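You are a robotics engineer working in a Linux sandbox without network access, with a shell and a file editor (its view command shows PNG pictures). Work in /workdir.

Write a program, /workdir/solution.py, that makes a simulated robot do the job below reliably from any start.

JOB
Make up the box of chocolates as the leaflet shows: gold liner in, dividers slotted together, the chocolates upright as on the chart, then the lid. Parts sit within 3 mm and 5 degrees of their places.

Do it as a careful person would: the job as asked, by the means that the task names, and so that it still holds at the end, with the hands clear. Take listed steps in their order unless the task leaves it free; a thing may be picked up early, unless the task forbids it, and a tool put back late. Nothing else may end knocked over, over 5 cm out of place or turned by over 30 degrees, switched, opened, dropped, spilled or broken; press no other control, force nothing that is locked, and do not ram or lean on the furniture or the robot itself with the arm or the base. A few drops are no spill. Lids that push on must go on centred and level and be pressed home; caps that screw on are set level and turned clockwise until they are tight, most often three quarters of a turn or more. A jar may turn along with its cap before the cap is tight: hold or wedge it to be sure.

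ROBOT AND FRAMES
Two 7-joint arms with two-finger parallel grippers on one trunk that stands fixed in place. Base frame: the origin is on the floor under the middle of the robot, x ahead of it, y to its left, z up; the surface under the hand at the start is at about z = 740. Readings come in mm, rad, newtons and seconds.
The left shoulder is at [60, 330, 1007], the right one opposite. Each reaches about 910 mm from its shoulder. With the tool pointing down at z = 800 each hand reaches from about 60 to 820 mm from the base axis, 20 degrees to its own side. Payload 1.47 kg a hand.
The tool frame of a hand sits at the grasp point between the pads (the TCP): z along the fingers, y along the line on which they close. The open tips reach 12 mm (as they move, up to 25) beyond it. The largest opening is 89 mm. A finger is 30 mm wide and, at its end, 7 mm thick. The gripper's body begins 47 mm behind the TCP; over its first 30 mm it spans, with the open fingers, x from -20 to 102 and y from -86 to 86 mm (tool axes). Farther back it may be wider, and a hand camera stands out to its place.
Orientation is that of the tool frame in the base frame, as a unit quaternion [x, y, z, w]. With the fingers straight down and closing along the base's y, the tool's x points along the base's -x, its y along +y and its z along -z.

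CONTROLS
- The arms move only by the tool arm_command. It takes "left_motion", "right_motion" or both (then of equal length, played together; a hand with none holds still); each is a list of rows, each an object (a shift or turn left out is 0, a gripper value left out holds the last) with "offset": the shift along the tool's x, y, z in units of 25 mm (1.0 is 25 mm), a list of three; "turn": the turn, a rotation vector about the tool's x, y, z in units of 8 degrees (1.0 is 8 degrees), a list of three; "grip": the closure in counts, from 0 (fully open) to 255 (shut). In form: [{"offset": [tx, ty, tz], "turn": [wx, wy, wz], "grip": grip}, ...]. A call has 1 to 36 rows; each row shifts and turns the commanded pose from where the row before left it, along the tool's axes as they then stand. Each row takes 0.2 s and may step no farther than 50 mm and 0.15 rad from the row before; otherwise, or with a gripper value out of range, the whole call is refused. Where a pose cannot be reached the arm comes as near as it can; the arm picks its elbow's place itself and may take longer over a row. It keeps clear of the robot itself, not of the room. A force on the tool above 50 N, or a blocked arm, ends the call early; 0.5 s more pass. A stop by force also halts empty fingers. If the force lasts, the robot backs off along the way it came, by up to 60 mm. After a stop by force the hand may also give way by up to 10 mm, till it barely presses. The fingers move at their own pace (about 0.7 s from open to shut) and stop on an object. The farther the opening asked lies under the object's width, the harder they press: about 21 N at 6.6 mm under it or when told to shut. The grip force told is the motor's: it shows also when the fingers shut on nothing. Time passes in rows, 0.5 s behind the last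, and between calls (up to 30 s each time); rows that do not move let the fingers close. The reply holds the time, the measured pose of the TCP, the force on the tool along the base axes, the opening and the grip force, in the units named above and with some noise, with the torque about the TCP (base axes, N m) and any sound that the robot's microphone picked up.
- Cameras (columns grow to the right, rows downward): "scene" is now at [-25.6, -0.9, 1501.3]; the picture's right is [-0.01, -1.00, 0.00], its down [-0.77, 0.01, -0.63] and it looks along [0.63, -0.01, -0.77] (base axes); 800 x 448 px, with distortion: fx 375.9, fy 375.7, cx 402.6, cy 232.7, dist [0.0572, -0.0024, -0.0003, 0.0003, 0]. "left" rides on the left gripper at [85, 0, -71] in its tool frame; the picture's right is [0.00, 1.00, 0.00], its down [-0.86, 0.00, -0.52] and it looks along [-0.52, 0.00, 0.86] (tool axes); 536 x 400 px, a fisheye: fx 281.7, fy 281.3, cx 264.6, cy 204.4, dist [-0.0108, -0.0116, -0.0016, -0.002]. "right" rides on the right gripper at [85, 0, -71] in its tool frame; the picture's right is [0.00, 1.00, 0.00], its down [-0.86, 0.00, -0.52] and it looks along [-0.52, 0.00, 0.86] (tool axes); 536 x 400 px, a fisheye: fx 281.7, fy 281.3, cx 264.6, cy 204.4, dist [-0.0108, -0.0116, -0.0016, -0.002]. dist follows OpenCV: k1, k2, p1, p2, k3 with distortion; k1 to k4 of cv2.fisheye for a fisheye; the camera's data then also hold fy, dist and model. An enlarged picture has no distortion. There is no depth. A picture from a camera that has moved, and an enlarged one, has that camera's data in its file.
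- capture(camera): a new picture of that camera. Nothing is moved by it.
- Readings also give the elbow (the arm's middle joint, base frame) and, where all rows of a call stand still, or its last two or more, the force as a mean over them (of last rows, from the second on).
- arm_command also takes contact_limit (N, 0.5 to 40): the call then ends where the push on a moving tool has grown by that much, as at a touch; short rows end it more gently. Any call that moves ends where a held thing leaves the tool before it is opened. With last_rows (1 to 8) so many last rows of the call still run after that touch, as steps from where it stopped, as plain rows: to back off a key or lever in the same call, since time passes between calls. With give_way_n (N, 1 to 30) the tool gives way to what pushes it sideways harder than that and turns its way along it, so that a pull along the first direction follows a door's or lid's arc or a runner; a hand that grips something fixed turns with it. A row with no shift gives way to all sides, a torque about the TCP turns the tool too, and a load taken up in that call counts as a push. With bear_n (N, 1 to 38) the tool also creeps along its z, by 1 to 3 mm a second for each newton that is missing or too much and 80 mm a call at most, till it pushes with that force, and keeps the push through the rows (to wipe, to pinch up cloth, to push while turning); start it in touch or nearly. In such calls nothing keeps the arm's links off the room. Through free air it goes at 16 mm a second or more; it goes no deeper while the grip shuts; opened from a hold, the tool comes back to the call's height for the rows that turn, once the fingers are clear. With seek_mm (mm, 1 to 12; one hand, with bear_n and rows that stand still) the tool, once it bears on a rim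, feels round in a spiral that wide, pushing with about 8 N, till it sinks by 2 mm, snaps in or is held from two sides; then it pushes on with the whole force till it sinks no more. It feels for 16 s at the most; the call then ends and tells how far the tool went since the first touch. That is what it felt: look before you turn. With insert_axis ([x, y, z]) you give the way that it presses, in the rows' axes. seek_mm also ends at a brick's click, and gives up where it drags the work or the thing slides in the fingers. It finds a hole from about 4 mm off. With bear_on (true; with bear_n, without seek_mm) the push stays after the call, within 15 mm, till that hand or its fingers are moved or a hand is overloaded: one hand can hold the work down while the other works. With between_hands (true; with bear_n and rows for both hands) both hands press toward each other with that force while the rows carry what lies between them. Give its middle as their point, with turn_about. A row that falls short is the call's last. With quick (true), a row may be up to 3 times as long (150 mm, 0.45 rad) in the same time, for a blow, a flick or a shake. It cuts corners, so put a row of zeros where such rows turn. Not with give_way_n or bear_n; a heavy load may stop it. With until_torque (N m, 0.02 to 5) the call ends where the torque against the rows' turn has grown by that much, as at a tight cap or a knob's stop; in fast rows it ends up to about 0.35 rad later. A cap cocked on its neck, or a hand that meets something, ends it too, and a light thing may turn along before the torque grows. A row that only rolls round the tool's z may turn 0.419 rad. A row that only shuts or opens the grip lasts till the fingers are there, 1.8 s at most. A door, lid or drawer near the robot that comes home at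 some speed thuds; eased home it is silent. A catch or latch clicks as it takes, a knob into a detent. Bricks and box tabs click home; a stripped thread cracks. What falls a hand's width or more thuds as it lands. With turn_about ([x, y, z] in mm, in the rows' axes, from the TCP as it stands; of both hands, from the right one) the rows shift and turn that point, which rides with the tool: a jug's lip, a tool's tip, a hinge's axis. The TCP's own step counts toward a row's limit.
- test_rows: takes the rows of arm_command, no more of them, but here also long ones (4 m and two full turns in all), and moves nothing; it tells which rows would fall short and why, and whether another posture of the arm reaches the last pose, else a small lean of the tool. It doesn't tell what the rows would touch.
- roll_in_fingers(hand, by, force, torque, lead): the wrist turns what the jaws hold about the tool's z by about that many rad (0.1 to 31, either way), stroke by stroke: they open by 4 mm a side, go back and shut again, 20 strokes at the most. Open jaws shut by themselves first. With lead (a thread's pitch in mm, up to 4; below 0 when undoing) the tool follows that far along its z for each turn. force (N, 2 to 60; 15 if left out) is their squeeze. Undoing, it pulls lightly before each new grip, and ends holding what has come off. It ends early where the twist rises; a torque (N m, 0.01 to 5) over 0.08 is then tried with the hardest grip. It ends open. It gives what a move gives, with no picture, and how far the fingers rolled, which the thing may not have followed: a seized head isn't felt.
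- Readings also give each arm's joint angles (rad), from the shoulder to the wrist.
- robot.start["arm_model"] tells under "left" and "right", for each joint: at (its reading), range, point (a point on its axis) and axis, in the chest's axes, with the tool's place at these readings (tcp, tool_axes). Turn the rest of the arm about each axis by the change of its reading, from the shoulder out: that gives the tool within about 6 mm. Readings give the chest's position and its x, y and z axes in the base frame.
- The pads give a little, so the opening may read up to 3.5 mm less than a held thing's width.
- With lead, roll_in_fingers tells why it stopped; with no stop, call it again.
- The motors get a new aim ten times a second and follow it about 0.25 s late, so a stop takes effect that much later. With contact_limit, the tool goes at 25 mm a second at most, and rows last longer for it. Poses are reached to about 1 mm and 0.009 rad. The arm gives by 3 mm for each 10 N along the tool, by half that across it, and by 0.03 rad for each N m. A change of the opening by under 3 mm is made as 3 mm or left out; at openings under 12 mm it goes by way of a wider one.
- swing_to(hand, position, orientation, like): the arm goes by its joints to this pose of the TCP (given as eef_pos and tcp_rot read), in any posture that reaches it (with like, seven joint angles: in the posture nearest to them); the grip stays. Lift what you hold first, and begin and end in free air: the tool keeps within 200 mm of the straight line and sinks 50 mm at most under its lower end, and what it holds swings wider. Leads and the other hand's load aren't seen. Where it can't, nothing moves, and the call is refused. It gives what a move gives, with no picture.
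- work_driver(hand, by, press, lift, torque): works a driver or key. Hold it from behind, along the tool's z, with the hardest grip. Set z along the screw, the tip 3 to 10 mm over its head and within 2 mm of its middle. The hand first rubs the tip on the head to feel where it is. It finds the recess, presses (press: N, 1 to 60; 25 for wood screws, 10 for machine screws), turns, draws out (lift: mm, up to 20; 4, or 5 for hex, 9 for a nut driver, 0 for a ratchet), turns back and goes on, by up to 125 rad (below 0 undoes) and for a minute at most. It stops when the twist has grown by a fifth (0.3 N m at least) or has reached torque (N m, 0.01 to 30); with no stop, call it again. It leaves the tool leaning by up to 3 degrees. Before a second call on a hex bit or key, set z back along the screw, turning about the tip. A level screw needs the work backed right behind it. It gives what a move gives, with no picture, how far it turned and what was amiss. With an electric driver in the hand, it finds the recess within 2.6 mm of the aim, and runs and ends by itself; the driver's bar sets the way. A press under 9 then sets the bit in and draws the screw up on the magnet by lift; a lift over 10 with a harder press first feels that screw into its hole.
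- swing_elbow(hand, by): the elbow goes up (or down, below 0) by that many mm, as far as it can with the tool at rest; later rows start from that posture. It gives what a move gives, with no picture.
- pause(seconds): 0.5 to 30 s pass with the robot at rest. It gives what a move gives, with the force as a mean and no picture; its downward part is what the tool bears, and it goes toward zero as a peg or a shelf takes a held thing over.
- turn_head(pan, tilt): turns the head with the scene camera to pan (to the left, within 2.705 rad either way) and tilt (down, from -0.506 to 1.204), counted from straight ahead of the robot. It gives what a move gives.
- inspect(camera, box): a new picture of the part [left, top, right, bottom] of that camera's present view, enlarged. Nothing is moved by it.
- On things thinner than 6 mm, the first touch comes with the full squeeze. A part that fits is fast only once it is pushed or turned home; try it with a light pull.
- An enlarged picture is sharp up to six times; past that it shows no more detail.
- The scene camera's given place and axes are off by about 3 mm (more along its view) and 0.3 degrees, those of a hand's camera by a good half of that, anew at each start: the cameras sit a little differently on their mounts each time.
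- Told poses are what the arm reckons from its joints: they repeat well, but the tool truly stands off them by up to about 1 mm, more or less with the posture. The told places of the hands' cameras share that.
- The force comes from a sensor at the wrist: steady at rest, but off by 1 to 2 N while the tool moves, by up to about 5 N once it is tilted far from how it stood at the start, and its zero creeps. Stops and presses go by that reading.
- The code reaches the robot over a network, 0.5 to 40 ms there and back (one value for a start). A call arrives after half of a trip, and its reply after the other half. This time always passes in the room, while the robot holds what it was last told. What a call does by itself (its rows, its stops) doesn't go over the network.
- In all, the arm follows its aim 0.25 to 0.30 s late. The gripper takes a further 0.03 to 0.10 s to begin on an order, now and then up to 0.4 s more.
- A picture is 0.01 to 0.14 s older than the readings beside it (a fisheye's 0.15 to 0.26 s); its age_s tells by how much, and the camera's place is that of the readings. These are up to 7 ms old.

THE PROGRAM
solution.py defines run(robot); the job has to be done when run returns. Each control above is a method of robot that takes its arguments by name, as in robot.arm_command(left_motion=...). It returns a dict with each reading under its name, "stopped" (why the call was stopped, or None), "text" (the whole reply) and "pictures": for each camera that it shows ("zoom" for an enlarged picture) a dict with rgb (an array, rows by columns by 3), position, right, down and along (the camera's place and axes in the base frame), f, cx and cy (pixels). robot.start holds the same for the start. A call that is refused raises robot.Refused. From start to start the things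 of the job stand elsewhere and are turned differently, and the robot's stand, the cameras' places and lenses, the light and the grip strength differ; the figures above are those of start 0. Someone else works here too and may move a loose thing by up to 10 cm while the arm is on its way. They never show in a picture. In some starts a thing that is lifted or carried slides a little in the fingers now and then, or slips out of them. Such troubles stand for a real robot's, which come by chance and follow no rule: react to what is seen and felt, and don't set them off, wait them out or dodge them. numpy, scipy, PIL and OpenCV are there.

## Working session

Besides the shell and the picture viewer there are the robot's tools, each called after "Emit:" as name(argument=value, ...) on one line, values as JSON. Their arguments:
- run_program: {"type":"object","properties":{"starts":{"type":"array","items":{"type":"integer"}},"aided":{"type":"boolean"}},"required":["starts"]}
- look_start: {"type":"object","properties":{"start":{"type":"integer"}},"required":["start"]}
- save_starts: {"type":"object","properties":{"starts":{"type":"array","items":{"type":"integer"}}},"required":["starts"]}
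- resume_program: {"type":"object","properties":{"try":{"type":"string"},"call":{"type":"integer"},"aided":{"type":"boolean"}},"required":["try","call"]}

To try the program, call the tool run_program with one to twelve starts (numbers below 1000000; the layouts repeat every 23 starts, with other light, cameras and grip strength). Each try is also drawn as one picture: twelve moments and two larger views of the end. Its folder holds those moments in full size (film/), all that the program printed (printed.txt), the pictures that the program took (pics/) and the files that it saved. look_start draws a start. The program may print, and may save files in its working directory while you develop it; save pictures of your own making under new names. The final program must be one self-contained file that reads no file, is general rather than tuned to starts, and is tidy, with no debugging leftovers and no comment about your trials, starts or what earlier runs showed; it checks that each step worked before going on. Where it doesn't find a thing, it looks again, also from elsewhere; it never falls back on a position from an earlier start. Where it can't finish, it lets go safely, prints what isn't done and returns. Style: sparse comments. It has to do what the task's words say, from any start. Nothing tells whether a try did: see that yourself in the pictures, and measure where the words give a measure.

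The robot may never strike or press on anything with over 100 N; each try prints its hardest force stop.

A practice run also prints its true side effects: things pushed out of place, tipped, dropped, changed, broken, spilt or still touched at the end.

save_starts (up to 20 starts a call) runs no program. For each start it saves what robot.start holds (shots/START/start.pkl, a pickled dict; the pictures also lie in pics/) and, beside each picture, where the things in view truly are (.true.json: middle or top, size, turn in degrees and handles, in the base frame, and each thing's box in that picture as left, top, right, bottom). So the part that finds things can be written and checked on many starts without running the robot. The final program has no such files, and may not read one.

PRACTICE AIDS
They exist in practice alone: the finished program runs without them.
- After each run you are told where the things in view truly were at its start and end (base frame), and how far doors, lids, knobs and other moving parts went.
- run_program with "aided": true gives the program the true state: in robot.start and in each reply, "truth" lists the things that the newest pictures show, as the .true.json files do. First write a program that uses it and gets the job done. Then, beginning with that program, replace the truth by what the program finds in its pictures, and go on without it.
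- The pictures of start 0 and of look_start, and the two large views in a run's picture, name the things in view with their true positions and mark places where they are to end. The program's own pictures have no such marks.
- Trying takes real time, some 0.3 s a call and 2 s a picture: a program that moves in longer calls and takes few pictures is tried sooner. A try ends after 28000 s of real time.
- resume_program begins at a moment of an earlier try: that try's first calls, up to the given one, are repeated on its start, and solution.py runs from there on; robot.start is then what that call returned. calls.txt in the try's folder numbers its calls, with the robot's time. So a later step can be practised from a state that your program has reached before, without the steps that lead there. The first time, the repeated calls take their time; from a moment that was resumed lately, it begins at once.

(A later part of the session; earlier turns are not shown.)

Emit:
run_program(starts=[167,170,189,190,191,177,178,179,180,181,182,183])

```text
start 167: the program ran to its end; ended at 968 s after 678 calls; force stops 0; side effects: none; picture: runs/052_start167/film.png
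truly, at the start (base frame, mm): red box bottom middle [590.0, -1.0, 754.0], turned -12.0 degrees; gold liner middle [787.0, 280.0, 758.0], turned -90.0 degrees; long divider middle [670.0, -230.0, 762.0], turned -90.0 degrees; long divider middle [700.0, -230.0, 762.0], turned -90.0 degrees; short divider middle [580.0, -230.0, 762.0], turned -90.0 degrees; short divider middle [610.0, -230.0, 762.0], turned -90.0 degrees; short divider middle [640.0, -230.0, 762.0], turned -90.0 degrees; raspberry chocolate middle [649.0, 266.0, 758.0], turned -11.0 degrees; white chocolate middle [571.0, 345.0, 758.0], turned -140.0 degrees; green tea chocolate middle [432.0, 100.0, 750.0], turned 65.0 degrees; dark chocolate middle [566.0, 457.0, 758.0], turned 3.0 degrees; gold foil chocolate middle [580.0, 155.0, 758.0], turned -15.0 degrees; strawberry chocolate middle [658.0, 372.0, 758.0], turned 57.0 degrees; strawberry chocolate middle [559.0, 292.0, 758.0], turned -164.0 degrees; gold foil chocolate middle [795.0, 120.0, 760.0], turned 79.0 degrees; dark chocolate middle [753.0, 442.0, 758.0], turned -27.0 degrees
truly, at the end (base frame, mm): red box bottom middle [434.0, -30.0, 746.0], turned -90.0 degrees; gold liner middle [434.0, -30.0, 753.0], turned -90.0 degrees; long divider middle [413.0, -30.0, 755.0], turned -90.0 degrees; long divider middle [455.0, -30.0, 755.0], turned -90.0 degrees; short divider middle [435.0, 12.0, 755.0], turned 180.0 degrees; short divider middle [434.0, -72.0, 755.0], turned 180.0 degrees; short divider middle [434.0, -30.0, 755.0], turned 180.0 degrees; raspberry chocolate middle [392.0, -93.0, 756.0], turned -57.0 degrees; white chocolate middle [476.0, -8.0, 756.0], turned 177.0 degrees; green tea chocolate middle [393.0, -9.0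, 756.0], turned 59.0 degrees; dark chocolate middle [393.0, 32.0, 756.0], turned -55.0 degrees; gold foil chocolate middle [434.0, 33.0, 756.0], turned -35.0 degrees; strawberry chocolate middle [434.0, -51.0, 756.0], turned 7.0 degrees; strawberry chocolate middle [434.0, -9.0, 756.0], turned 153.0 degrees; gold foil chocolate middle [435.0, -93.0, 756.0], turned 51.0 degrees; dark chocolate middle [476.0, -94.0, 756.0], turned -69.0 degrees

start 170: the program ran to its end; ended at 1153 s after 767 calls; force stops 0; side effects: none; picture: runs/052_start170/film.png
truly, at the start (base frame, mm): red box bottom middle [570.0, 50.0, 754.0], turned -6.0 degrees; gold liner middle [837.0, 230.0, 758.0], turned -90.0 degrees; long divider middle [720.0, -280.0, 762.0], turned -90.0 degrees; long divider middle [750.0, -280.0, 762.0], turned -90.0 degrees; short divider middle [630.0, -280.0, 762.0], turned -90.0 degrees; short divider middle [660.0, -280.0, 762.0], turned -90.0 degrees; short divider middle [690.0, -280.0, 762.0], turned -90.0 degrees; raspberry chocolate middle [500.0, 174.0, 750.0], turned 54.0 degrees; white chocolate middle [602.0, 313.0, 758.0], turned 10.0 degrees; green tea chocolate middle [601.0, 206.0, 758.0], turned 18.0 degrees; dark chocolate middle [660.0, 375.0, 758.0], turned -90.0 degrees; gold foil chocolate middle [597.0, 153.0, 758.0], turned 91.0 degrees; strawberry chocolate middle [504.0, 273.0, 750.0], turned -36.0 degrees; strawberry chocolate middle [717.0, 334.0, 758.0], turned 164.0 degrees; gold foil chocolate middle [895.0, -80.0, 760.0], turned 170.0 degrees; dark chocolate middle [845.0, 373.0, 758.0], turned 126.0 degrees
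truly, at the end (base frame, mm): red box bottom middle [454.0, -1.0, 746.0], turned -90.0 degrees; gold liner middle [453.0, -2.0, 753.0], turned -90.0 degrees; long divider middle [432.0, -1.0, 755.0], turned -90.0 degrees; long divider middle [474.0, -1.0, 755.0], turned -90.0 degrees; short divider middle [454.0, 41.0, 755.0], turned 180.0 degrees; short divider middle [453.0, -43.0, 755.0], turned 180.0 degrees; short divider middle [453.0, -1.0, 755.0], turned 180.0 degrees; raspberry chocolate middle [495.0, 61.0, 756.0], turned 43.0 degrees; white chocolate middle [495.0, 19.0, 756.0], turned -22.0 degrees; green tea chocolate middle [411.0, 20.0, 756.0], turned -9.0 degrees; dark chocolate middle [411.0, 62.0, 756.0], turned -132.0 degrees; gold foil chocolate middle [452.0, 61.0, 756.0], turned 75.0 degrees; strawberry chocolate middle [453.0, 18.0, 756.0], turned -63.0 degrees; strawberry chocolate middle [453.0, -23.0, 756.0], turned 127.0 degrees; gold foil chocolate middle [453.0, -64.0, 756.0], turned -173.0 degrees; dark chocolate middle [495.0, -64.0, 756.0], turned 80.0 degrees

start 189: the program ran to its end; ended at 1858 s after 1008 calls; force stops 0; side effects: none; picture: runs/052_start189/film.png
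truly, at the start (base frame, mm): red box bottom middle [581.0, 76.0, 754.0], turned 159.0 degrees; gold liner middle [787.0, 330.0, 758.0], turned -90.0 degrees; long divider middle [670.0, -180.0, 762.0], turned -90.0 degrees; long divider middle [700.0, -180.0, 762.0], turned -90.0 degrees; short divider middle [580.0, -180.0, 762.0], turned -90.0 degrees; short divider middle [610.0, -180.0, 762.0], turned -90.0 degrees; short divider middle [640.0, -180.0, 762.0], turned -90.0 degrees; raspberry chocolate middle [590.0, 312.0, 758.0], turned 117.0 degrees; white chocolate middle [637.0, 419.0, 758.0], turned 4.0 degrees; green tea chocolate middle [485.0, 275.0, 750.0], turned -36.0 degrees; dark chocolate middle [580.0, 496.0, 758.0], turned -60.0 degrees; gold foil chocolate middle [613.0, 249.0, 758.0], turned -50.0 degrees; strawberry chocolate middle [631.0, 362.0, 758.0], turned 100.0 degrees; strawberry chocolate middle [512.0, 350.0, 754.0], turned 99.0 degrees; gold foil chocolate middle [723.0, 34.0, 760.0], turned -47.0 degrees; dark chocolate middle [824.0, 449.0, 758.0], turned 157.0 degrees
truly, at the end (base frame, mm): red box bottom middle [435.0, -1.0, 746.0], turned 90.0 degrees; gold liner middle [436.0, -1.0, 753.0], turned 90.0 degrees; long divider middle [457.0, -1.0, 755.0], turned -90.0 degrees; long divider middle [415.0, -1.0, 755.0], turned 90.0 degrees; short divider middle [437.0, -43.0, 755.0], turned -180.0 degrees; short divider middle [436.0, 41.0, 755.0], turned -180.0 degrees; short divider middle [436.0, 0.0, 755.0], turned -180.0 degrees; raspberry chocolate middle [477.0, 62.0, 756.0], turned 88.0 degrees; white chocolate middle [477.0, 20.0, 756.0], turned -42.0 degrees; green tea chocolate middle [393.0, 19.0, 756.0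], turned 174.0 degrees; dark chocolate middle [393.0, 62.0, 756.0], turned -117.0 degrees; gold foil chocolate middle [437.0, -64.0, 756.0], turned -85.0 degrees; strawberry chocolate middle [436.0, -22.0, 756.0], turned 56.0 degrees; strawberry chocolate middle [435.0, 19.0, 756.0], turned 66.0 degrees; gold foil chocolate middle [435.0, 62.0, 756.0], turned -70.0 degrees; dark chocolate middle [477.0, -63.0, 756.0], turned 103.0 degrees

start 190: the program ran to its end; ended at 1086 s after 736 calls; force stops 0; side effects: none; picture: runs/052_start190/film.png
truly, at the start (base frame, mm): red box bottom middle [590.0, -1.0, 754.0], turned -12.0 degrees; gold liner middle [787.0, 280.0, 758.0], turned -90.0 degrees; long divider middle [670.0, -230.0, 762.0], turned -90.0 degrees; long divider middle [700.0, -230.0, 762.0], turned -90.0 degrees; short divider middle [580.0, -230.0, 762.0], turned -90.0 degrees; short divider middle [610.0, -230.0, 762.0], turned -90.0 degrees; short divider middle [640.0, -230.0, 762.0], turned -90.0 degrees; raspberry chocolate middle [649.0, 266.0, 758.0], turned -11.0 degrees; white chocolate middle [571.0, 345.0, 758.0], turned -140.0 degrees; green tea chocolate middle [432.0, 100.0, 750.0], turned 65.0 degrees; dark chocolate middle [566.0, 457.0, 758.0], turned 3.0 degrees; gold foil chocolate middle [580.0, 155.0, 758.0], turned -15.0 degrees; strawberry chocolate middle [658.0, 372.0, 758.0], turned 57.0 degrees; strawberry chocolate middle [559.0, 292.0, 758.0], turned -164.0 degrees; gold foil chocolate middle [795.0, 120.0, 760.0], turned 79.0 degrees; dark chocolate middle [753.0, 442.0, 758.0], turned -27.0 degrees
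truly, at the end (base frame, mm): red box bottom middle [433.0, -29.0, 746.0], turned -90.0 degrees; gold liner middle [434.0, -28.0, 753.0], turned -90.0 degrees; long divider middle [413.0, -29.0, 755.0], turned -90.0 degrees; long divider middle [455.0, -29.0, 755.0], turned -90.0 degrees; short divider middle [434.0, 14.0, 755.0], turned 180.0 degrees; short divider middle [433.0, -70.0, 755.0], turned 180.0 degrees; short divider middle [434.0, -28.0, 755.0], turned -180.0 degrees; raspberry chocolate middle [475.0, 34.0, 756.0], turned -39.0 degrees; white chocolate middle [475.0, -8.0, 756.0], turned 177.0 degrees; green tea chocolate middle [392.0, -7.0, 756.0], turned 59.0 degrees; dark chocolate middle [392.0, 34.0, 756.0], turned -50.0 degrees; gold foil chocolate middle [434.0, 34.0, 756.0], turned -43.0 degrees; strawberry chocolate middle [433.0, -49.0, 756.0], turned 7.0 degrees; strawberry chocolate middle [435.0, -7.0, 756.0], turned 154.0 degrees; gold foil chocolate middle [434.0, -92.0, 756.0], turned 50.0 degrees; green tea chocolate middle [476.0, -50.0, 756.0], turned 62.0 degrees

start 191: the program ran to its end; ended at 1156 s after 795 calls; force stops 0; side effects: none; picture: runs/052_start191/film.png
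truly, at the start (base frame, mm): red box bottom middle [635.0, -20.0, 754.0], turned -90.0 degrees; gold liner middle [787.0, 230.0, 758.0], turned -90.0 degrees; long divider middle [670.0, -280.0, 762.0], turned -90.0 degrees; long divider middle [700.0, -280.0, 762.0], turned -90.0 degrees; short divider middle [580.0, -280.0, 762.0], turned -90.0 degrees; short divider middle [610.0, -280.0, 762.0], turned -90.0 degrees; short divider middle [640.0, -280.0, 762.0], turned -90.0 degrees; raspberry chocolate middle [592.0, 192.0, 758.0], turned -58.0 degrees; white chocolate middle [666.0, 286.0, 758.0], turned 162.0 degrees; green tea chocolate middle [538.0, 147.0, 758.0], turned 71.0 degrees; dark chocolate middle [620.0, 389.0, 758.0], turned -17.0 degrees; gold foil chocolate middle [491.0, -4.0, 750.0], turned -7.0 degrees; strawberry chocolate middle [675.0, 349.0, 758.0], turned 132.0 degrees; strawberry chocolate middle [552.0, 357.0, 758.0], turned -1.0 degrees; gold foil chocolate middle [769.0, -100.0, 760.0], turned 143.0 degrees; dark chocolate middle [727.0, 349.0, 758.0], turned 120.0 degrees
truly, at the end (base frame, mm): red box bottom middle [386.0, 1.0, 746.0], turned -90.0 degrees; gold liner middle [386.0, 1.0, 753.0], turned -90.0 degrees; long divider middle [366.0, 1.0, 755.0], turned -90.0 degrees; long divider middle [407.0, 1.0, 755.0], turned 90.0 degrees; short divider middle [387.0, 42.0, 755.0], turned 180.0 degrees; short divider middle [387.0, -41.0, 755.0], turned 180.0 degrees; short divider middle [386.0, 1.0, 755.0], turned 180.0 degrees; raspberry chocolate middle [429.0, 64.0, 756.0], turned -78.0 degrees; white chocolate middle [345.0, -20.0, 756.0], turned 117.0 degrees; green tea chocolate middle [344.0, 22.0, 756.0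], turned 40.0 degrees; dark chocolate middle [345.0, 64.0, 756.0], turned -59.0 degrees; gold foil chocolate middle [386.0, -62.0, 756.0], turned 1.0 degrees; strawberry chocolate middle [386.0, -21.0, 756.0], turned 82.0 degrees; strawberry chocolate middle [386.0, 21.0, 756.0], turned -49.0 degrees; dark chocolate middle [427.0, -63.0, 756.0], turned 76.0 degrees; green tea chocolate middle [428.0, -19.0, 756.0], turned -100.0 degrees

start 177: the program ran to its end; ended at 1016 s after 703 calls; force stops 0; side effects: none; picture: runs/052_start177/film.png
truly, at the start (base frame, mm): red box bottom middle [635.0, -20.0, 754.0], turned -90.0 degrees; gold liner middle [787.0, 230.0, 758.0], turned -90.0 degrees; long divider middle [670.0, -280.0, 762.0], turned -90.0 degrees; long divider middle [700.0, -280.0, 762.0], turned -90.0 degrees; short divider middle [580.0, -280.0, 762.0], turned -90.0 degrees; short divider middle [610.0, -280.0, 762.0], turned -90.0 degrees; short divider middle [640.0, -280.0, 762.0], turned -90.0 degrees; raspberry chocolate middle [536.0, 153.0, 758.0], turned 164.0 degrees; white chocolate middle [611.0, 358.0, 758.0], turned 0.0 degrees; green tea chocolate middle [473.0, 132.0, 750.0], turned -127.0 degrees; dark chocolate middle [565.0, 395.0, 758.0], turned 94.0 degrees; gold foil chocolate middle [585.0, 211.0, 758.0], turned -81.0 degrees; strawberry chocolate middle [559.0, 327.0, 758.0], turned 64.0 degrees; strawberry chocolate middle [673.0, 246.0, 758.0], turned 137.0 degrees; gold foil chocolate middle [802.0, -5.0, 760.0], turned 122.0 degrees; dark chocolate middle [670.0, 375.0, 758.0], turned -90.0 degrees
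truly, at the end (base frame, mm): red box bottom middle [434.0, -65.0, 746.0], turned -90.0 degrees; gold liner middle [434.0, -65.0, 753.0], turned -90.0 degrees; long divider middle [414.0, -65.0, 755.0], turned -90.0 degrees; long divider middle [455.0, -65.0, 755.0], turned -90.0 degrees; short divider middle [435.0, -23.0, 755.0], turned 179.0 degrees; short divider middle [434.0, -107.0, 755.0], turned 180.0 degrees; short divider middle [434.0, -65.0, 755.0], turned 180.0 degrees; raspberry chocolate middle [477.0, -2.0, 756.0], turned 135.0 degrees; white chocolate middle [392.0, -85.0, 756.0], turned -55.0 degrees; green tea chocolate middle [476.0, -86.0, 756.0], turned -153.0 degrees; dark chocolate middle [392.0, -2.0, 756.0], turned 37.0 degrees; gold foil chocolate middle [434.0, -2.0, 756.0], turned -108.0 degrees; strawberry chocolate middle [434.0, -86.0, 756.0], turned -8.0 degrees; strawberry chocolate middle [435.0, -45.0, 756.0], turned 97.0 degrees; gold foil chocolate middle [433.0, -129.0, 756.0], turned 131.0 degrees; dark chocolate middle [476.0, -129.0, 756.0], turned -142.0 degrees

start 178: the program ran to its end; ended at 927 s after 638 calls; force stops 0; side effects: none; picture: runs/052_start178/film.png
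truly, at the start (base frame, mm): red box bottom middle [603.0, 21.0, 754.0], turned -26.0 degrees; gold liner middle [787.0, 280.0, 758.0], turned -90.0 degrees; long divider middle [670.0, -230.0, 762.0], turned -90.0 degrees; long divider middle [700.0, -230.0, 762.0], turned -90.0 degrees; short divider middle [580.0, -230.0, 762.0], turned -90.0 degrees; short divider middle [610.0, -230.0, 762.0], turned -90.0 degrees; short divider middle [640.0, -230.0, 762.0], turned -90.0 degrees; raspberry chocolate middle [564.0, 150.0, 758.0], turned 90.0 degrees; white chocolate middle [546.0, 320.0, 758.0], turned -65.0 degrees; green tea chocolate middle [534.0, 250.0, 758.0], turned 131.0 degrees; dark chocolate middle [551.0, 450.0, 758.0], turned -169.0 degrees; gold foil chocolate middle [612.0, 270.0, 758.0], turned 154.0 degrees; strawberry chocolate middle [538.0, 381.0, 758.0], turned 86.0 degrees; strawberry chocolate middle [640.0, 326.0, 758.0], turned -85.0 degrees; gold foil chocolate middle [780.0, -87.0, 758.0], turned 46.0 degrees; dark chocolate middle [768.0, 414.0, 758.0], turned 155.0 degrees
truly, at the end (base frame, mm): red box bottom middle [434.0, -73.0, 746.0], turned -90.0 degrees; gold liner middle [434.0, -73.0, 753.0], turned -90.0 degrees; long divider middle [413.0, -73.0, 755.0], turned -90.0 degrees; long divider middle [455.0, -73.0, 755.0], turned -90.0 degrees; short divider middle [434.0, -32.0, 755.0], turned -180.0 degrees; short divider middle [435.0, -115.0, 755.0], turned -180.0 degrees; short divider middle [434.0, -73.0, 755.0], turned -180.0 degrees; raspberry chocolate middle [477.0, -10.0, 756.0], turned 65.0 degrees; white chocolate middle [476.0, -52.0, 756.0], turned -104.0 degrees; green tea chocolate middle [476.0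, -95.0, 756.0], turned 106.0 degrees; gold foil chocolate middle [433.0, -136.0, 756.0], turned 106.0 degrees; strawberry chocolate middle [434.0, -94.0, 756.0], turned 31.0 degrees; strawberry chocolate middle [434.0, -52.0, 756.0], turned -131.0 degrees; gold foil chocolate middle [434.0, -10.0, 756.0], turned 5.0 degrees; dark chocolate middle [476.0, -136.0, 756.0], turned 101.0 degrees; green tea chocolate middle [392.0, -52.0, 756.0], turned -115.0 degrees

start 179: the program ran to its end; ended at 1109 s after 753 calls; force stops 0; side effects: none; picture: runs/052_start179/film.png
truly, at the start (base frame, mm): red box bottom middle [635.0, 30.0, 754.0], turned -90.0 degrees; gold liner middle [787.0, 280.0, 758.0], turned -90.0 degrees; long divider middle [670.0, -230.0, 762.0], turned -90.0 degrees; long divider middle [700.0, -230.0, 762.0], turned -90.0 degrees; short divider middle [580.0, -230.0, 762.0], turned -90.0 degrees; short divider middle [610.0, -230.0, 762.0], turned -90.0 degrees; short divider middle [640.0, -230.0, 762.0], turned -90.0 degrees; raspberry chocolate middle [408.0, 219.0, 750.0], turned 153.0 degrees; white chocolate middle [512.0, 346.0, 754.0], turned 33.0 degrees; green tea chocolate middle [649.0, 259.0, 758.0], turned -126.0 degrees; dark chocolate middle [610.0, 425.0, 758.0], turned -90.0 degrees; gold foil chocolate middle [422.0, 48.0, 750.0], turned 76.0 degrees; strawberry chocolate middle [512.0, 415.0, 754.0], turned -143.0 degrees; strawberry chocolate middle [589.0, 308.0, 758.0], turned -43.0 degrees; gold foil chocolate middle [735.0, 93.0, 760.0], turned 107.0 degrees; dark chocolate middle [793.0, 398.0, 758.0], turned -52.0 degrees
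truly, at the end (base frame, mm): red box bottom middle [435.0, -79.0, 746.0], turned -90.0 degrees; gold liner middle [436.0, -79.0, 753.0], turned -90.0 degrees; long divider middle [415.0, -79.0, 755.0], turned -90.0 degrees; long divider middle [457.0, -79.0, 755.0], turned -90.0 degrees; short divider middle [435.0, -37.0, 755.0], turned 180.0 degrees; short divider middle [436.0, -121.0, 755.0], turned 180.0 degrees; short divider middle [436.0, -79.0, 755.0], turned -180.0 degrees; raspberry chocolate middle [477.0, -15.0, 756.0], turned 131.0 degrees; white chocolate middle [477.0, -58.0, 756.0], turned -6.0 degrees; green tea chocolate middle [477.0, -100.0, 756.0], turned -164.0 degrees; dark chocolate middle [393.0, -15.0, 756.0], turned -141.0 degrees; gold foil chocolate middle [436.0, -15.0, 756.0], turned 63.0 degrees; strawberry chocolate middle [436.0, -100.0, 756.0], turned 163.0 degrees; strawberry chocolate middle [435.0, -58.0, 756.0], turned -74.0 degrees; gold foil chocolate middle [436.0, -141.0, 756.0], turned 87.0 degrees; dark chocolate middle [478.0, -142.0, 756.0], turned -105.0 degrees

start 180: the program ran to its end; ended at 872 s after 606 calls; force stops 0; side effects: none; picture: runs/052_start180/film.png
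truly, at the start (base frame, mm): red box bottom middle [544.0, -52.0, 753.0], turned 174.0 degrees; gold liner middle [926.0, 276.0, 758.0], turned 178.0 degrees; long divider middle [720.0, -280.0, 762.0], turned -90.0 degrees; long divider middle [750.0, -280.0, 762.0], turned -90.0 degrees; short divider middle [630.0, -280.0, 762.0], turned -90.0 degrees; short divider middle [660.0, -280.0, 762.0], turned -90.0 degrees; short divider middle [690.0, -280.0, 762.0], turned -90.0 degrees; raspberry chocolate middle [595.0, 67.0, 758.0], turned 151.0 degrees; white chocolate middle [586.0, 294.0, 758.0], turned -76.0 degrees; green tea chocolate middle [703.0, 111.0, 758.0], turned 80.0 degrees; dark chocolate middle [625.0, 397.0, 758.0], turned 67.0 degrees; gold foil chocolate middle [702.0, 170.0, 758.0], turned 90.0 degrees; strawberry chocolate middle [639.0, 341.0, 758.0], turned -10.0 degrees; strawberry chocolate middle [708.0, 331.0, 758.0], turned 61.0 degrees; gold foil chocolate middle [790.0, -62.0, 760.0], turned -55.0 degrees; dark chocolate middle [764.0, 398.0, 758.0], turned -115.0 degrees
truly, at the end (base frame, mm): red box bottom middle [452.0, -5.0, 746.0], turned -90.0 degrees; gold liner middle [453.0, -5.0, 753.0], turned 90.0 degrees; long divider middle [432.0, -5.0, 755.0], turned -90.0 degrees; long divider middle [474.0, -5.0, 755.0], turned -90.0 degrees; short divider middle [453.0, 37.0, 755.0], turned -180.0 degrees; short divider middle [453.0, -48.0, 755.0], turned -180.0 degrees; short divider middle [453.0, -5.0, 755.0], turned 180.0 degrees; raspberry chocolate middle [495.0, 57.0, 756.0], turned 145.0 degrees; white chocolate middle [411.0, -27.0, 756.0], turned -118.0 degrees; green tea chocolate middle [411.0, 15.0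, 756.0], turned 60.0 degrees; dark chocolate middle [411.0, 57.0, 756.0], turned 26.0 degrees; gold foil chocolate middle [453.0, 58.0, 756.0], turned 64.0 degrees; strawberry chocolate middle [453.0, 16.0, 756.0], turned -54.0 degrees; strawberry chocolate middle [453.0, -26.0, 756.0], turned 14.0 degrees; dark chocolate middle [495.0, -68.0, 756.0], turned -116.0 degrees; green tea chocolate middle [495.0, -27.0, 756.0], turned 173.0 degrees

start 181: the program ran to its end; ended at 1131 s after 762 calls; force stops 0; side effects: none; picture: runs/052_start181/film.png
truly, at the start (base frame, mm): red box bottom middle [430.0, -83.0, 752.0], turned -174.0 degrees; gold liner middle [797.0, 270.0, 758.0], turned -23.0 degrees; long divider middle [620.0, -330.0, 762.0], turned -90.0 degrees; long divider middle [650.0, -330.0, 762.0], turned -90.0 degrees; short divider middle [530.0, -330.0, 762.0], turned -90.0 degrees; short divider middle [560.0, -330.0, 762.0], turned -90.0 degrees; short divider middle [590.0, -330.0, 762.0], turned -90.0 degrees; raspberry chocolate middle [622.0, 165.0, 758.0], turned 18.0 degrees; white chocolate middle [437.0, 211.0, 750.0], turned -152.0 degrees; green tea chocolate middle [463.0, 116.0, 754.0], turned 158.0 degrees; dark chocolate middle [560.0, 325.0, 758.0], turned -90.0 degrees; gold foil chocolate middle [491.0, 67.0, 758.0], turned 169.0 degrees; strawberry chocolate middle [462.0, 318.0, 754.0], turned 15.0 degrees; strawberry chocolate middle [544.0, 193.0, 758.0], turned 64.0 degrees; gold foil chocolate middle [733.0, 30.0, 760.0], turned -108.0 degrees; dark chocolate middle [654.0, 333.0, 758.0], turned 172.0 degrees
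truly, at the end (base frame, mm): red box bottom middle [381.0, -71.0, 746.0], turned -90.0 degrees; gold liner middle [381.0, -70.0, 753.0], turned -90.0 degrees; long divider middle [360.0, -70.0, 755.0], turned -90.0 degrees; long divider middle [402.0, -70.0, 755.0], turned -90.0 degrees; short divider middle [381.0, -28.0, 755.0], turned -1.0 degrees; short divider middle [381.0, -112.0, 755.0], turned 180.0 degrees; short divider middle [381.0, -69.0, 755.0], turned 180.0 degrees; raspberry chocolate middle [338.0, -133.0, 756.0], turned -26.0 degrees; white chocolate middle [422.0, -49.0, 756.0], turned 178.0 degrees; green tea chocolate middle [422.0, -90.0, 756.0], turned 109.0 degrees; dark chocolate middle [338.0, -7.0, 756.0], turned -147.0 degrees; gold foil chocolate middle [381.0, -7.0, 756.0], turned 147.0 degrees; strawberry chocolate middle [380.0, -91.0, 756.0], turned -39.0 degrees; strawberry chocolate middle [380.0, -49.0, 756.0], turned 29.0 degrees; gold foil chocolate middle [380.0, -132.0, 756.0], turned -136.0 degrees; dark chocolate middle [422.0, -132.0, 756.0], turned 115.0 degrees

start 182: the program ran to its end; ended at 1425 s after 792 calls; force stops 0; side effects: none; picture: runs/052_start182/film.png
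truly, at the start (base frame, mm): red box bottom middle [599.0, -77.0, 754.0], turned -29.0 degrees; gold liner middle [837.0, 180.0, 758.0], turned -90.0 degrees; long divider middle [720.0, -330.0, 762.0], turned -90.0 degrees; long divider middle [750.0, -330.0, 762.0], turned -90.0 degrees; short divider middle [630.0, -330.0, 762.0], turned -90.0 degrees; short divider middle [660.0, -330.0, 762.0], turned -90.0 degrees; short divider middle [690.0, -330.0, 762.0], turned -90.0 degrees; raspberry chocolate middle [612.0, 166.0, 758.0], turned -57.0 degrees; white chocolate middle [546.0, 214.0, 750.0], turned -10.0 degrees; green tea chocolate middle [563.0, 65.0, 754.0], turned 66.0 degrees; dark chocolate middle [606.0, 355.0, 758.0], turned 114.0 degrees; gold foil chocolate middle [621.0, 111.0, 758.0], turned -45.0 degrees; strawberry chocolate middle [657.0, 254.0, 758.0], turned 3.0 degrees; strawberry chocolate middle [607.0, 301.0, 758.0], turned 87.0 degrees; gold foil chocolate middle [863.0, -161.0, 760.0], turned -38.0 degrees; dark chocolate middle [797.0, 321.0, 758.0], turned 110.0 degrees
truly, at the end (base frame, mm): red box bottom middle [453.0, 2.0, 746.0], turned 89.0 degrees; gold liner middle [454.0, 1.0, 753.0], turned -91.0 degrees; long divider middle [433.0, 1.0, 755.0], turned 89.0 degrees; long divider middle [475.0, 1.0, 755.0], turned 90.0 degrees; short divider middle [454.0, 43.0, 755.0], turned -1.0 degrees; short divider middle [454.0, -42.0, 755.0], turned -1.0 degrees; short divider middle [454.0, 1.0, 755.0], turned 0.0 degrees; raspberry chocolate middle [497.0, 63.0, 756.0], turned -71.0 degrees; white chocolate middle [411.0, -19.0, 756.0], turned -39.0 degrees; green tea chocolate middle [495.0, -20.0, 756.0], turned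 92.0 degrees; dark chocolate middle [412.0, 64.0, 756.0], turned 77.0 degrees; gold foil chocolate middle [454.0, 64.0, 756.0], turned -64.0 degrees; strawberry chocolate middle [454.0, 23.0, 756.0], turned -26.0 degrees; strawberry chocolate middle [453.0, -19.0, 756.0], turned 47.0 degrees; gold foil chocolate middle [453.0, -61.0, 756.0], turned -21.0 degrees; dark chocolate middle [495.0, -63.0, 756.0], turned 69.0 degrees

start 183: the program ran to its end; ended at 873 s after 627 calls; force stops 0; side effects: none; picture: runs/052_start183/film.png
truly, at the start (base frame, mm): red box bottom middle [625.0, -42.0, 754.0], turned 1.0 degrees; gold liner middle [805.0, 291.0, 758.0], turned 18.0 degrees; long divider middle [670.0, -280.0, 762.0], turned -90.0 degrees; long divider middle [700.0, -280.0, 762.0], turned -90.0 degrees; short divider middle [580.0, -280.0, 762.0], turned -90.0 degrees; short divider middle [610.0, -280.0, 762.0], turned -90.0 degrees; short divider middle [640.0, -280.0, 762.0], turned -90.0 degrees; raspberry chocolate middle [587.0, 116.0, 758.0], turned -130.0 degrees; white chocolate middle [481.0, 297.0, 750.0], turned -25.0 degrees; green tea chocolate middle [611.0, 66.0, 758.0], turned 142.0 degrees; dark chocolate middle [585.0, 393.0, 758.0], turned 71.0 degrees; gold foil chocolate middle [495.0, 77.0, 750.0], turned 77.0 degrees; strawberry chocolate middle [664.0, 242.0, 758.0], turned -2.0 degrees; strawberry chocolate middle [561.0, 277.0, 758.0], turned 38.0 degrees; gold foil chocolate middle [743.0, 91.0, 758.0], turned -125.0 degrees; dark chocolate middle [670.0, 375.0, 758.0], turned -90.0 degrees
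truly, at the end (base frame, mm): red box bottom middle [435.0, -48.0, 746.0], turned 90.0 degrees; gold liner middle [434.0, -47.0, 753.0], turned -90.0 degrees; long divider middle [455.0, -47.0, 755.0], turned -90.0 degrees; long divider middle [413.0, -47.0, 755.0], turned -90.0 degrees; short divider middle [435.0, -89.0, 755.0], turned -180.0 degrees; short divider middle [434.0, -5.0, 755.0], turned -180.0 degrees; short divider middle [434.0, -47.0, 755.0], turned 180.0 degrees; raspberry chocolate middle [477.0, 16.0, 756.0], turned -146.0 degrees; white chocolate middle [475.0, -26.0, 756.0], turned -64.0 degrees; green tea chocolate middle [476.0, -68.0, 756.0], turned 117.0 degrees; dark chocolate middle [392.0, 16.0, 756.0], turned 22.0 degrees; gold foil chocolate middle [434.0, 16.0, 756.0], turned 64.0 degrees; strawberry chocolate middle [434.0, -68.0, 756.0], turned -45.0 degrees; strawberry chocolate middle [433.0, -26.0, 756.0], turned -6.0 degrees; gold foil chocolate middle [434.0, -109.0, 756.0], turned -157.0 degrees; dark chocolate middle [475.0, -110.0, 756.0], turned -141.0 degrees
```

```bash
cd /workdir; for s in 167 170 189 190 191 177 178 179 180 181 182 183; do f=runs/052_start$s/log.txt; echo "$s $(grep -i "made up\|Not done\|Error" $f | cut -c1-60) $(tail -1 $f | tr -s ' ') lid: $(grep confirm\ \\[ $f | tail -1 | tr -s ' ' | cut -d' ' -f4-) | $(grep "TROUBLE\|move_lid" $f | cut -c1-70 | tr -s ' ' | sed 's/TROUBLE //' | tr '\n' ';')"; done; grep -v "   stop\|elbow\|REACH\|stock [0-9]" runs/052_start189/log.txt | sed -n '/DROP/,$p' | cut -c1-140 | head -90 | grep -v "fit #.*\(see_\|locate\)"
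```

```text
167 The box is made up.  968 end, real 822 s lid: [0.47 0.85 0.33] 0.96 |  762 the chocolate slipped in the fingers; 840 the chocolate slipped in the fingers;
170 The box is made up.  1153 end, real 1043 s lid: [0.5 0.97 0.15] 0.96 |  363 the short divider doesn't go home;
189 The box is made up.  1858 end, real 1680 s lid: [0.73 0.95 0.24] 0.97 |  169 the long divider slipped in the fingers; 223 move_lid_from long divider [ 716.69 -179.54 749.35]; 248 no hand can take the long divider; 313 the long divider was askew in the fingers; 1606 the chocolate is not in the fingers; 1658 the left arm fell short;
190 The box is made up.  1086 end, real 887 s lid: [1.03 1.18 0.49] 0.98 |  134 the long divider slipped in the fingers; 196 move_lid_from long divider [ 719.83 -229.84 749.53]; 223 no hand can take the long divider; 609 the chocolate slipped in the fingers;
191 The box is made up.  1156 end, real 933 s lid: [0.95 0.57 0.89] 0.97 |  137 the long divider slipped in the fingers; 179 move_lid_from long divider [ 714.56 -279.84 748.96]; 207 no hand can take the long divider; 279 the long divider was askew in the fingers; 1002 the chocolate slipped in the fingers;
177 The box is made up.  1016 end, real 836 s lid: [0.28 0.51 0.5 ] 0.96 |  632 the chocolate slipped in the fingers; 756 the chocolate slipped in the fingers;
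178 The box is made up.  927 end, real 707 s lid: [1.44 0.32 0.48] 0.98 | 
179 The box is made up.  1109 end, real 899 s lid: [0.43 1.89 0.81] 0.97 |  445 the chocolate slipped in the fingers; 585 the chocolate slipped in the fingers; 618 a chocolate is not where it was; 721 the chocolate slipped in the fingers;
180 The box is made up.  872 end, real 696 s lid: [0.17 0.29 0.36] 0.9 | 
181 The box is made up.  1131 end, real 971 s lid: [0.94 0.78 0.36] 0.97 |  320 the short divider slipped in the fingers; 369 the short divider slipped in the fingers; 423 the short divider slipped in the fingers; 816 the chocolate is not in the fingers;
182 The box is made up.  1424 end, real 1359 s lid: [0.52 0.41 1.03] 0.96 |  945 the chocolate is not in the fingers; 1102 move_lid_from chocolate [804.98 -5.07 763.26]; 1102 no hand can take the chocolate;
183 The box is made up.  873 end, real 712 s lid: [0.45 1.45 0.52] 0.97 | 
  168 DROP divider
  169   TROUBLE the long divider slipped in the fingers
  181 look_round 12 box [434.74  -0.53 739.26] [ 0.05 -0.02 90.22] board [694.84  80.28 739.99] [-0.01  0.    0.05]
  181 fit_divider long divider
  194    fit #15 strip 21 s
  194   seek [ 726.95 -178.51  758.  ] 90.0 -> [ 716.64 -180.22  758.17] [90.13  0.18] 0.99
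  214    fit #16 strip 12 s
  214   seek [ 716.66 -180.23  749.17] 90.13 -> [ 716.76 -180.12  758.71] [90.2   0.23] 1.0
  223 move_lid_from long divider [ 716.69 -179.54  749.35]
  238   picked right w 57.1 N 10.3 split [ 0.   -0.3   0.   -0.21] stretch 604 turn None
  238 lay_down
  248   TROUBLE no hand can take the long divider
  260 look_round 12 box [434.74  -0.53 739.26] [ 0.05 -0.02 90.22] board [694.84  80.28 739.99] [-0.01  0.    0.05]
  260 fit_divider long divider [ 716.69 -179.54  749.35]
  273    fit #20 strip 6 s
  273   seek [ 716.69 -179.55  749.35] 90.23 -> [ 716.59 -180.13  758.33] [90.16  0.22] 1.0
  282    fit #21 strip 7 s
  282   seek [ 716.57 -180.16  749.33] 90.16 -> [ 716.85 -180.02  758.03] [90.19  0.27] 1.0
  300   picked right w 2.0 N 24.4 split [-0.   -0.    0.    1.46] stretch 586 turn 0.0
  300 hand_over
  300 lay_down
  313   TROUBLE the long divider was askew in the fingers
  326 look_round 11 box [434.74  -0.53 739.26] [ 0.05 -0.02 90.22] board [694.84  80.28 739.99] [-0.01  0.    0.05]
  326 fit_divider long divider [337.82  -1.46 747.84]
  337    fit #25 strip 5 s
  337   seek [337.81  -1.43 747.84] -89.58 -> [335.86  -0.82 750.5 ] [-89.67  14.07] 0.95
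  345    fit #26 strip 54 s
  345   seek [333.68  -0.81 741.77] -89.67 -> [335.11  -0.6  750.6 ] [-89.64  18.24] 0.76
  381    fit #27 strip 48 s
  381   seek [ 328.03 -190.48  758.  ] 90.0 -> [ 404.01 -204.09  757.95] [90.48 58.57] 0.41
  408    fit #28 strip 54 s
  408   seek [ 407.81 -190.48  758.  ] 82.0 -> [ 403.24 -236.63  774.18] [97.3  48.35] 0.39
  436    fit #29 strip 60 s
  436   seek [ 399.84 -302.18  758.  ] 0.0 -> [ 390.44 -211.02  757.65] [ 0.26 57.91] 0.34
  464    fit #30 strip 1 s
  464   seek [ 699.14 -180.76  752.98] -90.0 -> 0.0
  470    fit #31 strip 57 s
  470   seek [ 633.04 -135.71  749.55] -90.0 -> [730.48 -54.96 808.03] [-123.74  109.03] 0.44
  504    fit #32 strip 54 s
  504   seek [540.5  -72.63 744.75] -90.0 -> [502.13  -7.11 737.94] [-90.01 159.06] 0.62
  529    fit #33 strip 74 s
  529   seek [505.34  -7.26 746.34] -90.01 -> [515.4   -1.34 743.9 ] [-89.78  92.88] 0.45
  560    fit #34 strip 57 s
  560   seek [434.74  -0.53 739.26] -90.0 -> [372.35  -3.85 754.76] [-89.79 179.61] 0.64
  588    fit #35 strip 30 s
  588   seek [372.29  -3.87 763.76] -89.79 -> [337.86  -0.86 750.24] [-89.68   0.16] 1.0
  623   picked right w 2.0 N 24.3 split [-0.    0.01  0.    0.65] stretch 389 turn None
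  656    trim True 22s [-0.04  0.25  0.11] [-1.76 -3.33 -1.4 ]
  660   lowered [-0.49  0.41  0.97] [-0.11  0.02  0.08]
  665    fit #41 confirm LONG [-0.44  0.36  1.29] [-0.12 -0.08 -0.01] q 1.0
  665   confirm [0.46 0.4  1.4 ] 1.0
  665 fit_divider long divider [ 670.1  -180.44  752.98]
  691   picked right w 2.0 N 24.6 split [-0.   -0.    0.    1.33] stretch 553 turn None
  714    trim True 13s [-0.12  0.18  0.24] [-0.06  1.53  1.08]
  718   lowered [-0.18  0.11  0.76] [ 0.01 -0.08 -0.06]
  725    fit #47 confirm LONG [-0.09  0.03  0.71] [-0.1  -0.25 -0.08] q 0.98
  725   confirm [0.17 0.18 1.07] 0.98
  725 fit_divider short divider [ 640.34 -180.13  752.98]
  748   picked right w 2.0 N 24.4 split [-0.   -0.    0.    1.32] stretch 523 turn None
  763   lowered [-0.49 -0.92  0.15] [-0.33  0.07 -0.22]
  768    fit #53 confirm SHORT [-0.54 -1.01  0.55] [-0.09 -0.12 -0.23] q 1.0
  768   confirm [1.26 0.58 0.68] 1.0
  768 fit_divider short divider [ 610.04 -179.8   752.98]
  790   picked right w 2.0 N 24.7 split [-0.   -0.    0.    1.31] stretch 494 turn None
```

```bash
cd /workdir; tar czf bak/src_052.tgz src dev; cat mk.sh; wc -l src/*.py; grep -n "note" src/*.py | wc -l; cat dev/hook.py | head -80
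```

```text
#!/bin/bash
cd /workdir; cat src/*.py dev/hook.py "$@" > solution.py; python3 -c "import ast;ast.parse(open('solution.py').read())"
   173 src/a_geom.py
   194 src/b_fit.py
    90 src/b_parts.py
   187 src/b_sweet.py
   188 src/b_table.py
   110 src/b_vstrip.py
   188 src/c_arm.py
   110 src/d_grasp.py
   410 src/e_place.py
   509 src/f_job.py
  2159 total
12


# ======== dev hooks
import sys, pickle, time, json, glob, os, traceback
np.set_printoptions(precision=2, suppress=True, linewidth=220)
T0 = time.time()
NOW = {'t': 0, 'n': 0, 'fits': []}
_read = Arm.read
def _r(self, reply):
    _read(self, reply); self.reply = reply; NOW['t'] = reply['time_s']
    if time.time() - T0 > 2700: raise RuntimeError('real time cap')
    if reply.get('stopped'): log('   stop', self.side, reply['stopped'][:110], self.tool[:3, 3], 'F', self.force, 'w', self.opening)
    for k in reply:
        if 'out of reach' in k: log('   REACH', k, str(reply[k])[:200], reply[self.side + '_joint angles'])
Arm.read = _r
def log(*a):
    print('%5.0f' % NOW['t'], *[show(x) if isinstance(x, np.ndarray) and x.shape == (4, 4) else round(float(x), 2) if isinstance(x, (float, np.floating)) else x for x in a])
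def keep(name, obj):
    pickle.dump(obj, open(name + '.pkl', 'wb'))
def vdump(v):
    return dict(rgb=v.rgb.astype(np.uint8), f=v.f, centre=v.centre, T=v.T, screens=[(s.blocks, p) for s, p in v.screens])
def show(T):
    return '%s %s' % (np.round(T[:3, 3], 2), np.round(np.degrees(rotvec(T)), 2))
def sname(shape):
    return next((k for k, v in globals().items() if v is shape), None)
def truth():
    layout = int(os.getcwd().split('start')[-1].split('_')[0].split('/')[0]) % 23
    seen = {}
    for f in glob.glob(f'/workdir/shots/{layout}/pics/*.true.json'):
        for t in json.load(open(f))['things']: seen[(t['name'], tuple(t['centre']))] = t
    return [seen[k] for k in sorted(seen)]
_fit, _fitc = sure_fit, fit_chocolate
def dump(**k):
    NOW['n'] += 1
    os.makedirs('fits', exist_ok=True)
    for v in k['views']:
        v['rgb'] = cv2.imencode('.jpg', v['rgb'], [cv2.IMWRITE_JPEG_QUALITY, 97, cv2.IMWRITE_JPEG_SAMPLING_FACTOR, cv2.IMWRITE_JPEG_SAMPLING_FACTOR_444])[1]
    keep('fits/%d' % NOW['n'], k)
    return '#%d' % NOW['n']
def sure_fit(views, shape, T, spread, others=(), pivot=None):
    r = _fit(views, shape, T, spread, others, pivot)
    who = sys._getframe(1).f_code.co_name
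    if sname(shape) and who not in ('find', 'find_board', 'fit_strip'):
        n = dump(views=[vdump(v) for v in views], shape=sname(shape), T=T, spread=spread, pivot=pivot, others=[(sname(s) or s.blocks, p, m) for s, p, m in others], result=r)
        log('   fit', n, who, sname(shape), inv(T) @ r[0] if pivot is None else inv(pivot) @ r[0] @ inv(T) @ pivot, 'q', r[1])
    return r
def fit_chocolate(views, centre, spread, axis=None, lean=0.2, count=700):
    r = _fitc(views, centre, spread, axis, lean, count)
    who = sys._getframe(1).f_code.co_name
    if who not in ('find_chocolates', 'scan', '<listcomp>') and not (who == 'take_stock' and NOW.get('stock') is views):
        NOW['stock'] = views
        n = dump(views=[vdump(v) for v in views], shape='SWEET', T=np.array(centre), spread=spread, axis=axis, lean=lean, result=(r.pose, r.quality))
        log('   fit', n, who, r.kind, r.place, r.place - centre, 'tilt %.0f' % np.degrees(r.tilt), 'q', r.quality)
    return r
def _note(self, *a):
    log(' ', *a)
    if a[0] == 'TROUBLE':
        NOW['troubles'] = NOW.get('troubles', 0) + 1
        if NOW['troubles'] > NOW.get('limit', 11): raise RuntimeError('too many troubles')
Job.note = _note
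def wrap(cls, name, after=None):
    f = getattr(cls, name)
    def g(self, *a, **k):
        if after is None: log(name, *[x.name for x in a if isinstance(x, Thing)], *[x.place for x in a if isinstance(x, Thing) and x.pose is not None])
        r = f(self, *a, **k)
        if after: after(self, r, *a)
        return r
    setattr(cls, name, g)
_strip = find_strip
def find_strip(views, shape, line, sweep, others, taken):
    t0 = time.time(); r = _strip(views, shape, line, sweep, others, taken)
    log('   fit', dump(views=[vdump(v) for v in views], shape=sname(shape), line=line, taken=taken, truth=NOW.get('truth'), others=[(sname(s) or s.blocks, p, m) for s, p, m in others], result=r), 'strip', '%.0f s' % (time.time() - t0))
    return r
for _n in ('hand_over', 'lay_down', 'lift_out', 'take_stock', 'search', 'look_elsewhere', 'station_box', 'fit_liner', 'fit_divider', 'pack_chocolate', 'set_aside', 'fit_lid', 'reopen'): wrap(Job, _n)
wrap(Job, 'look_round', lambda s, r, *a: log('look_round', len(s.sweets), 'box', s.box.pose, 'board', s.board))
wrap(Job, 'pick', lambda s, g, *a: log('  picked', g.arm.side, 'w', g.arm.opening, 'N', g.arm.squeeze, 'split', g.arm.split(g.tool)[3:], 'stretch %.0f' % g.arm.stretch(g.tool), 'turn', g.turn))
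def _kept(s, r, *a):
    NOW['sv'] = NOW.get('sv', 0) + 1
    keep('survey%d' % NOW['sv'], dict(views=[vdump(v) for v in s.survey.views], board=s.board, before=s.before and ([vdump(v) for v in s.before[0].views], sname(s.before[1].shape), s.before[1].pose), things=[(t.name, t.pose, t in s.packed) for t in s.things]))
wrap(Job, 'look_round', _kept)
```

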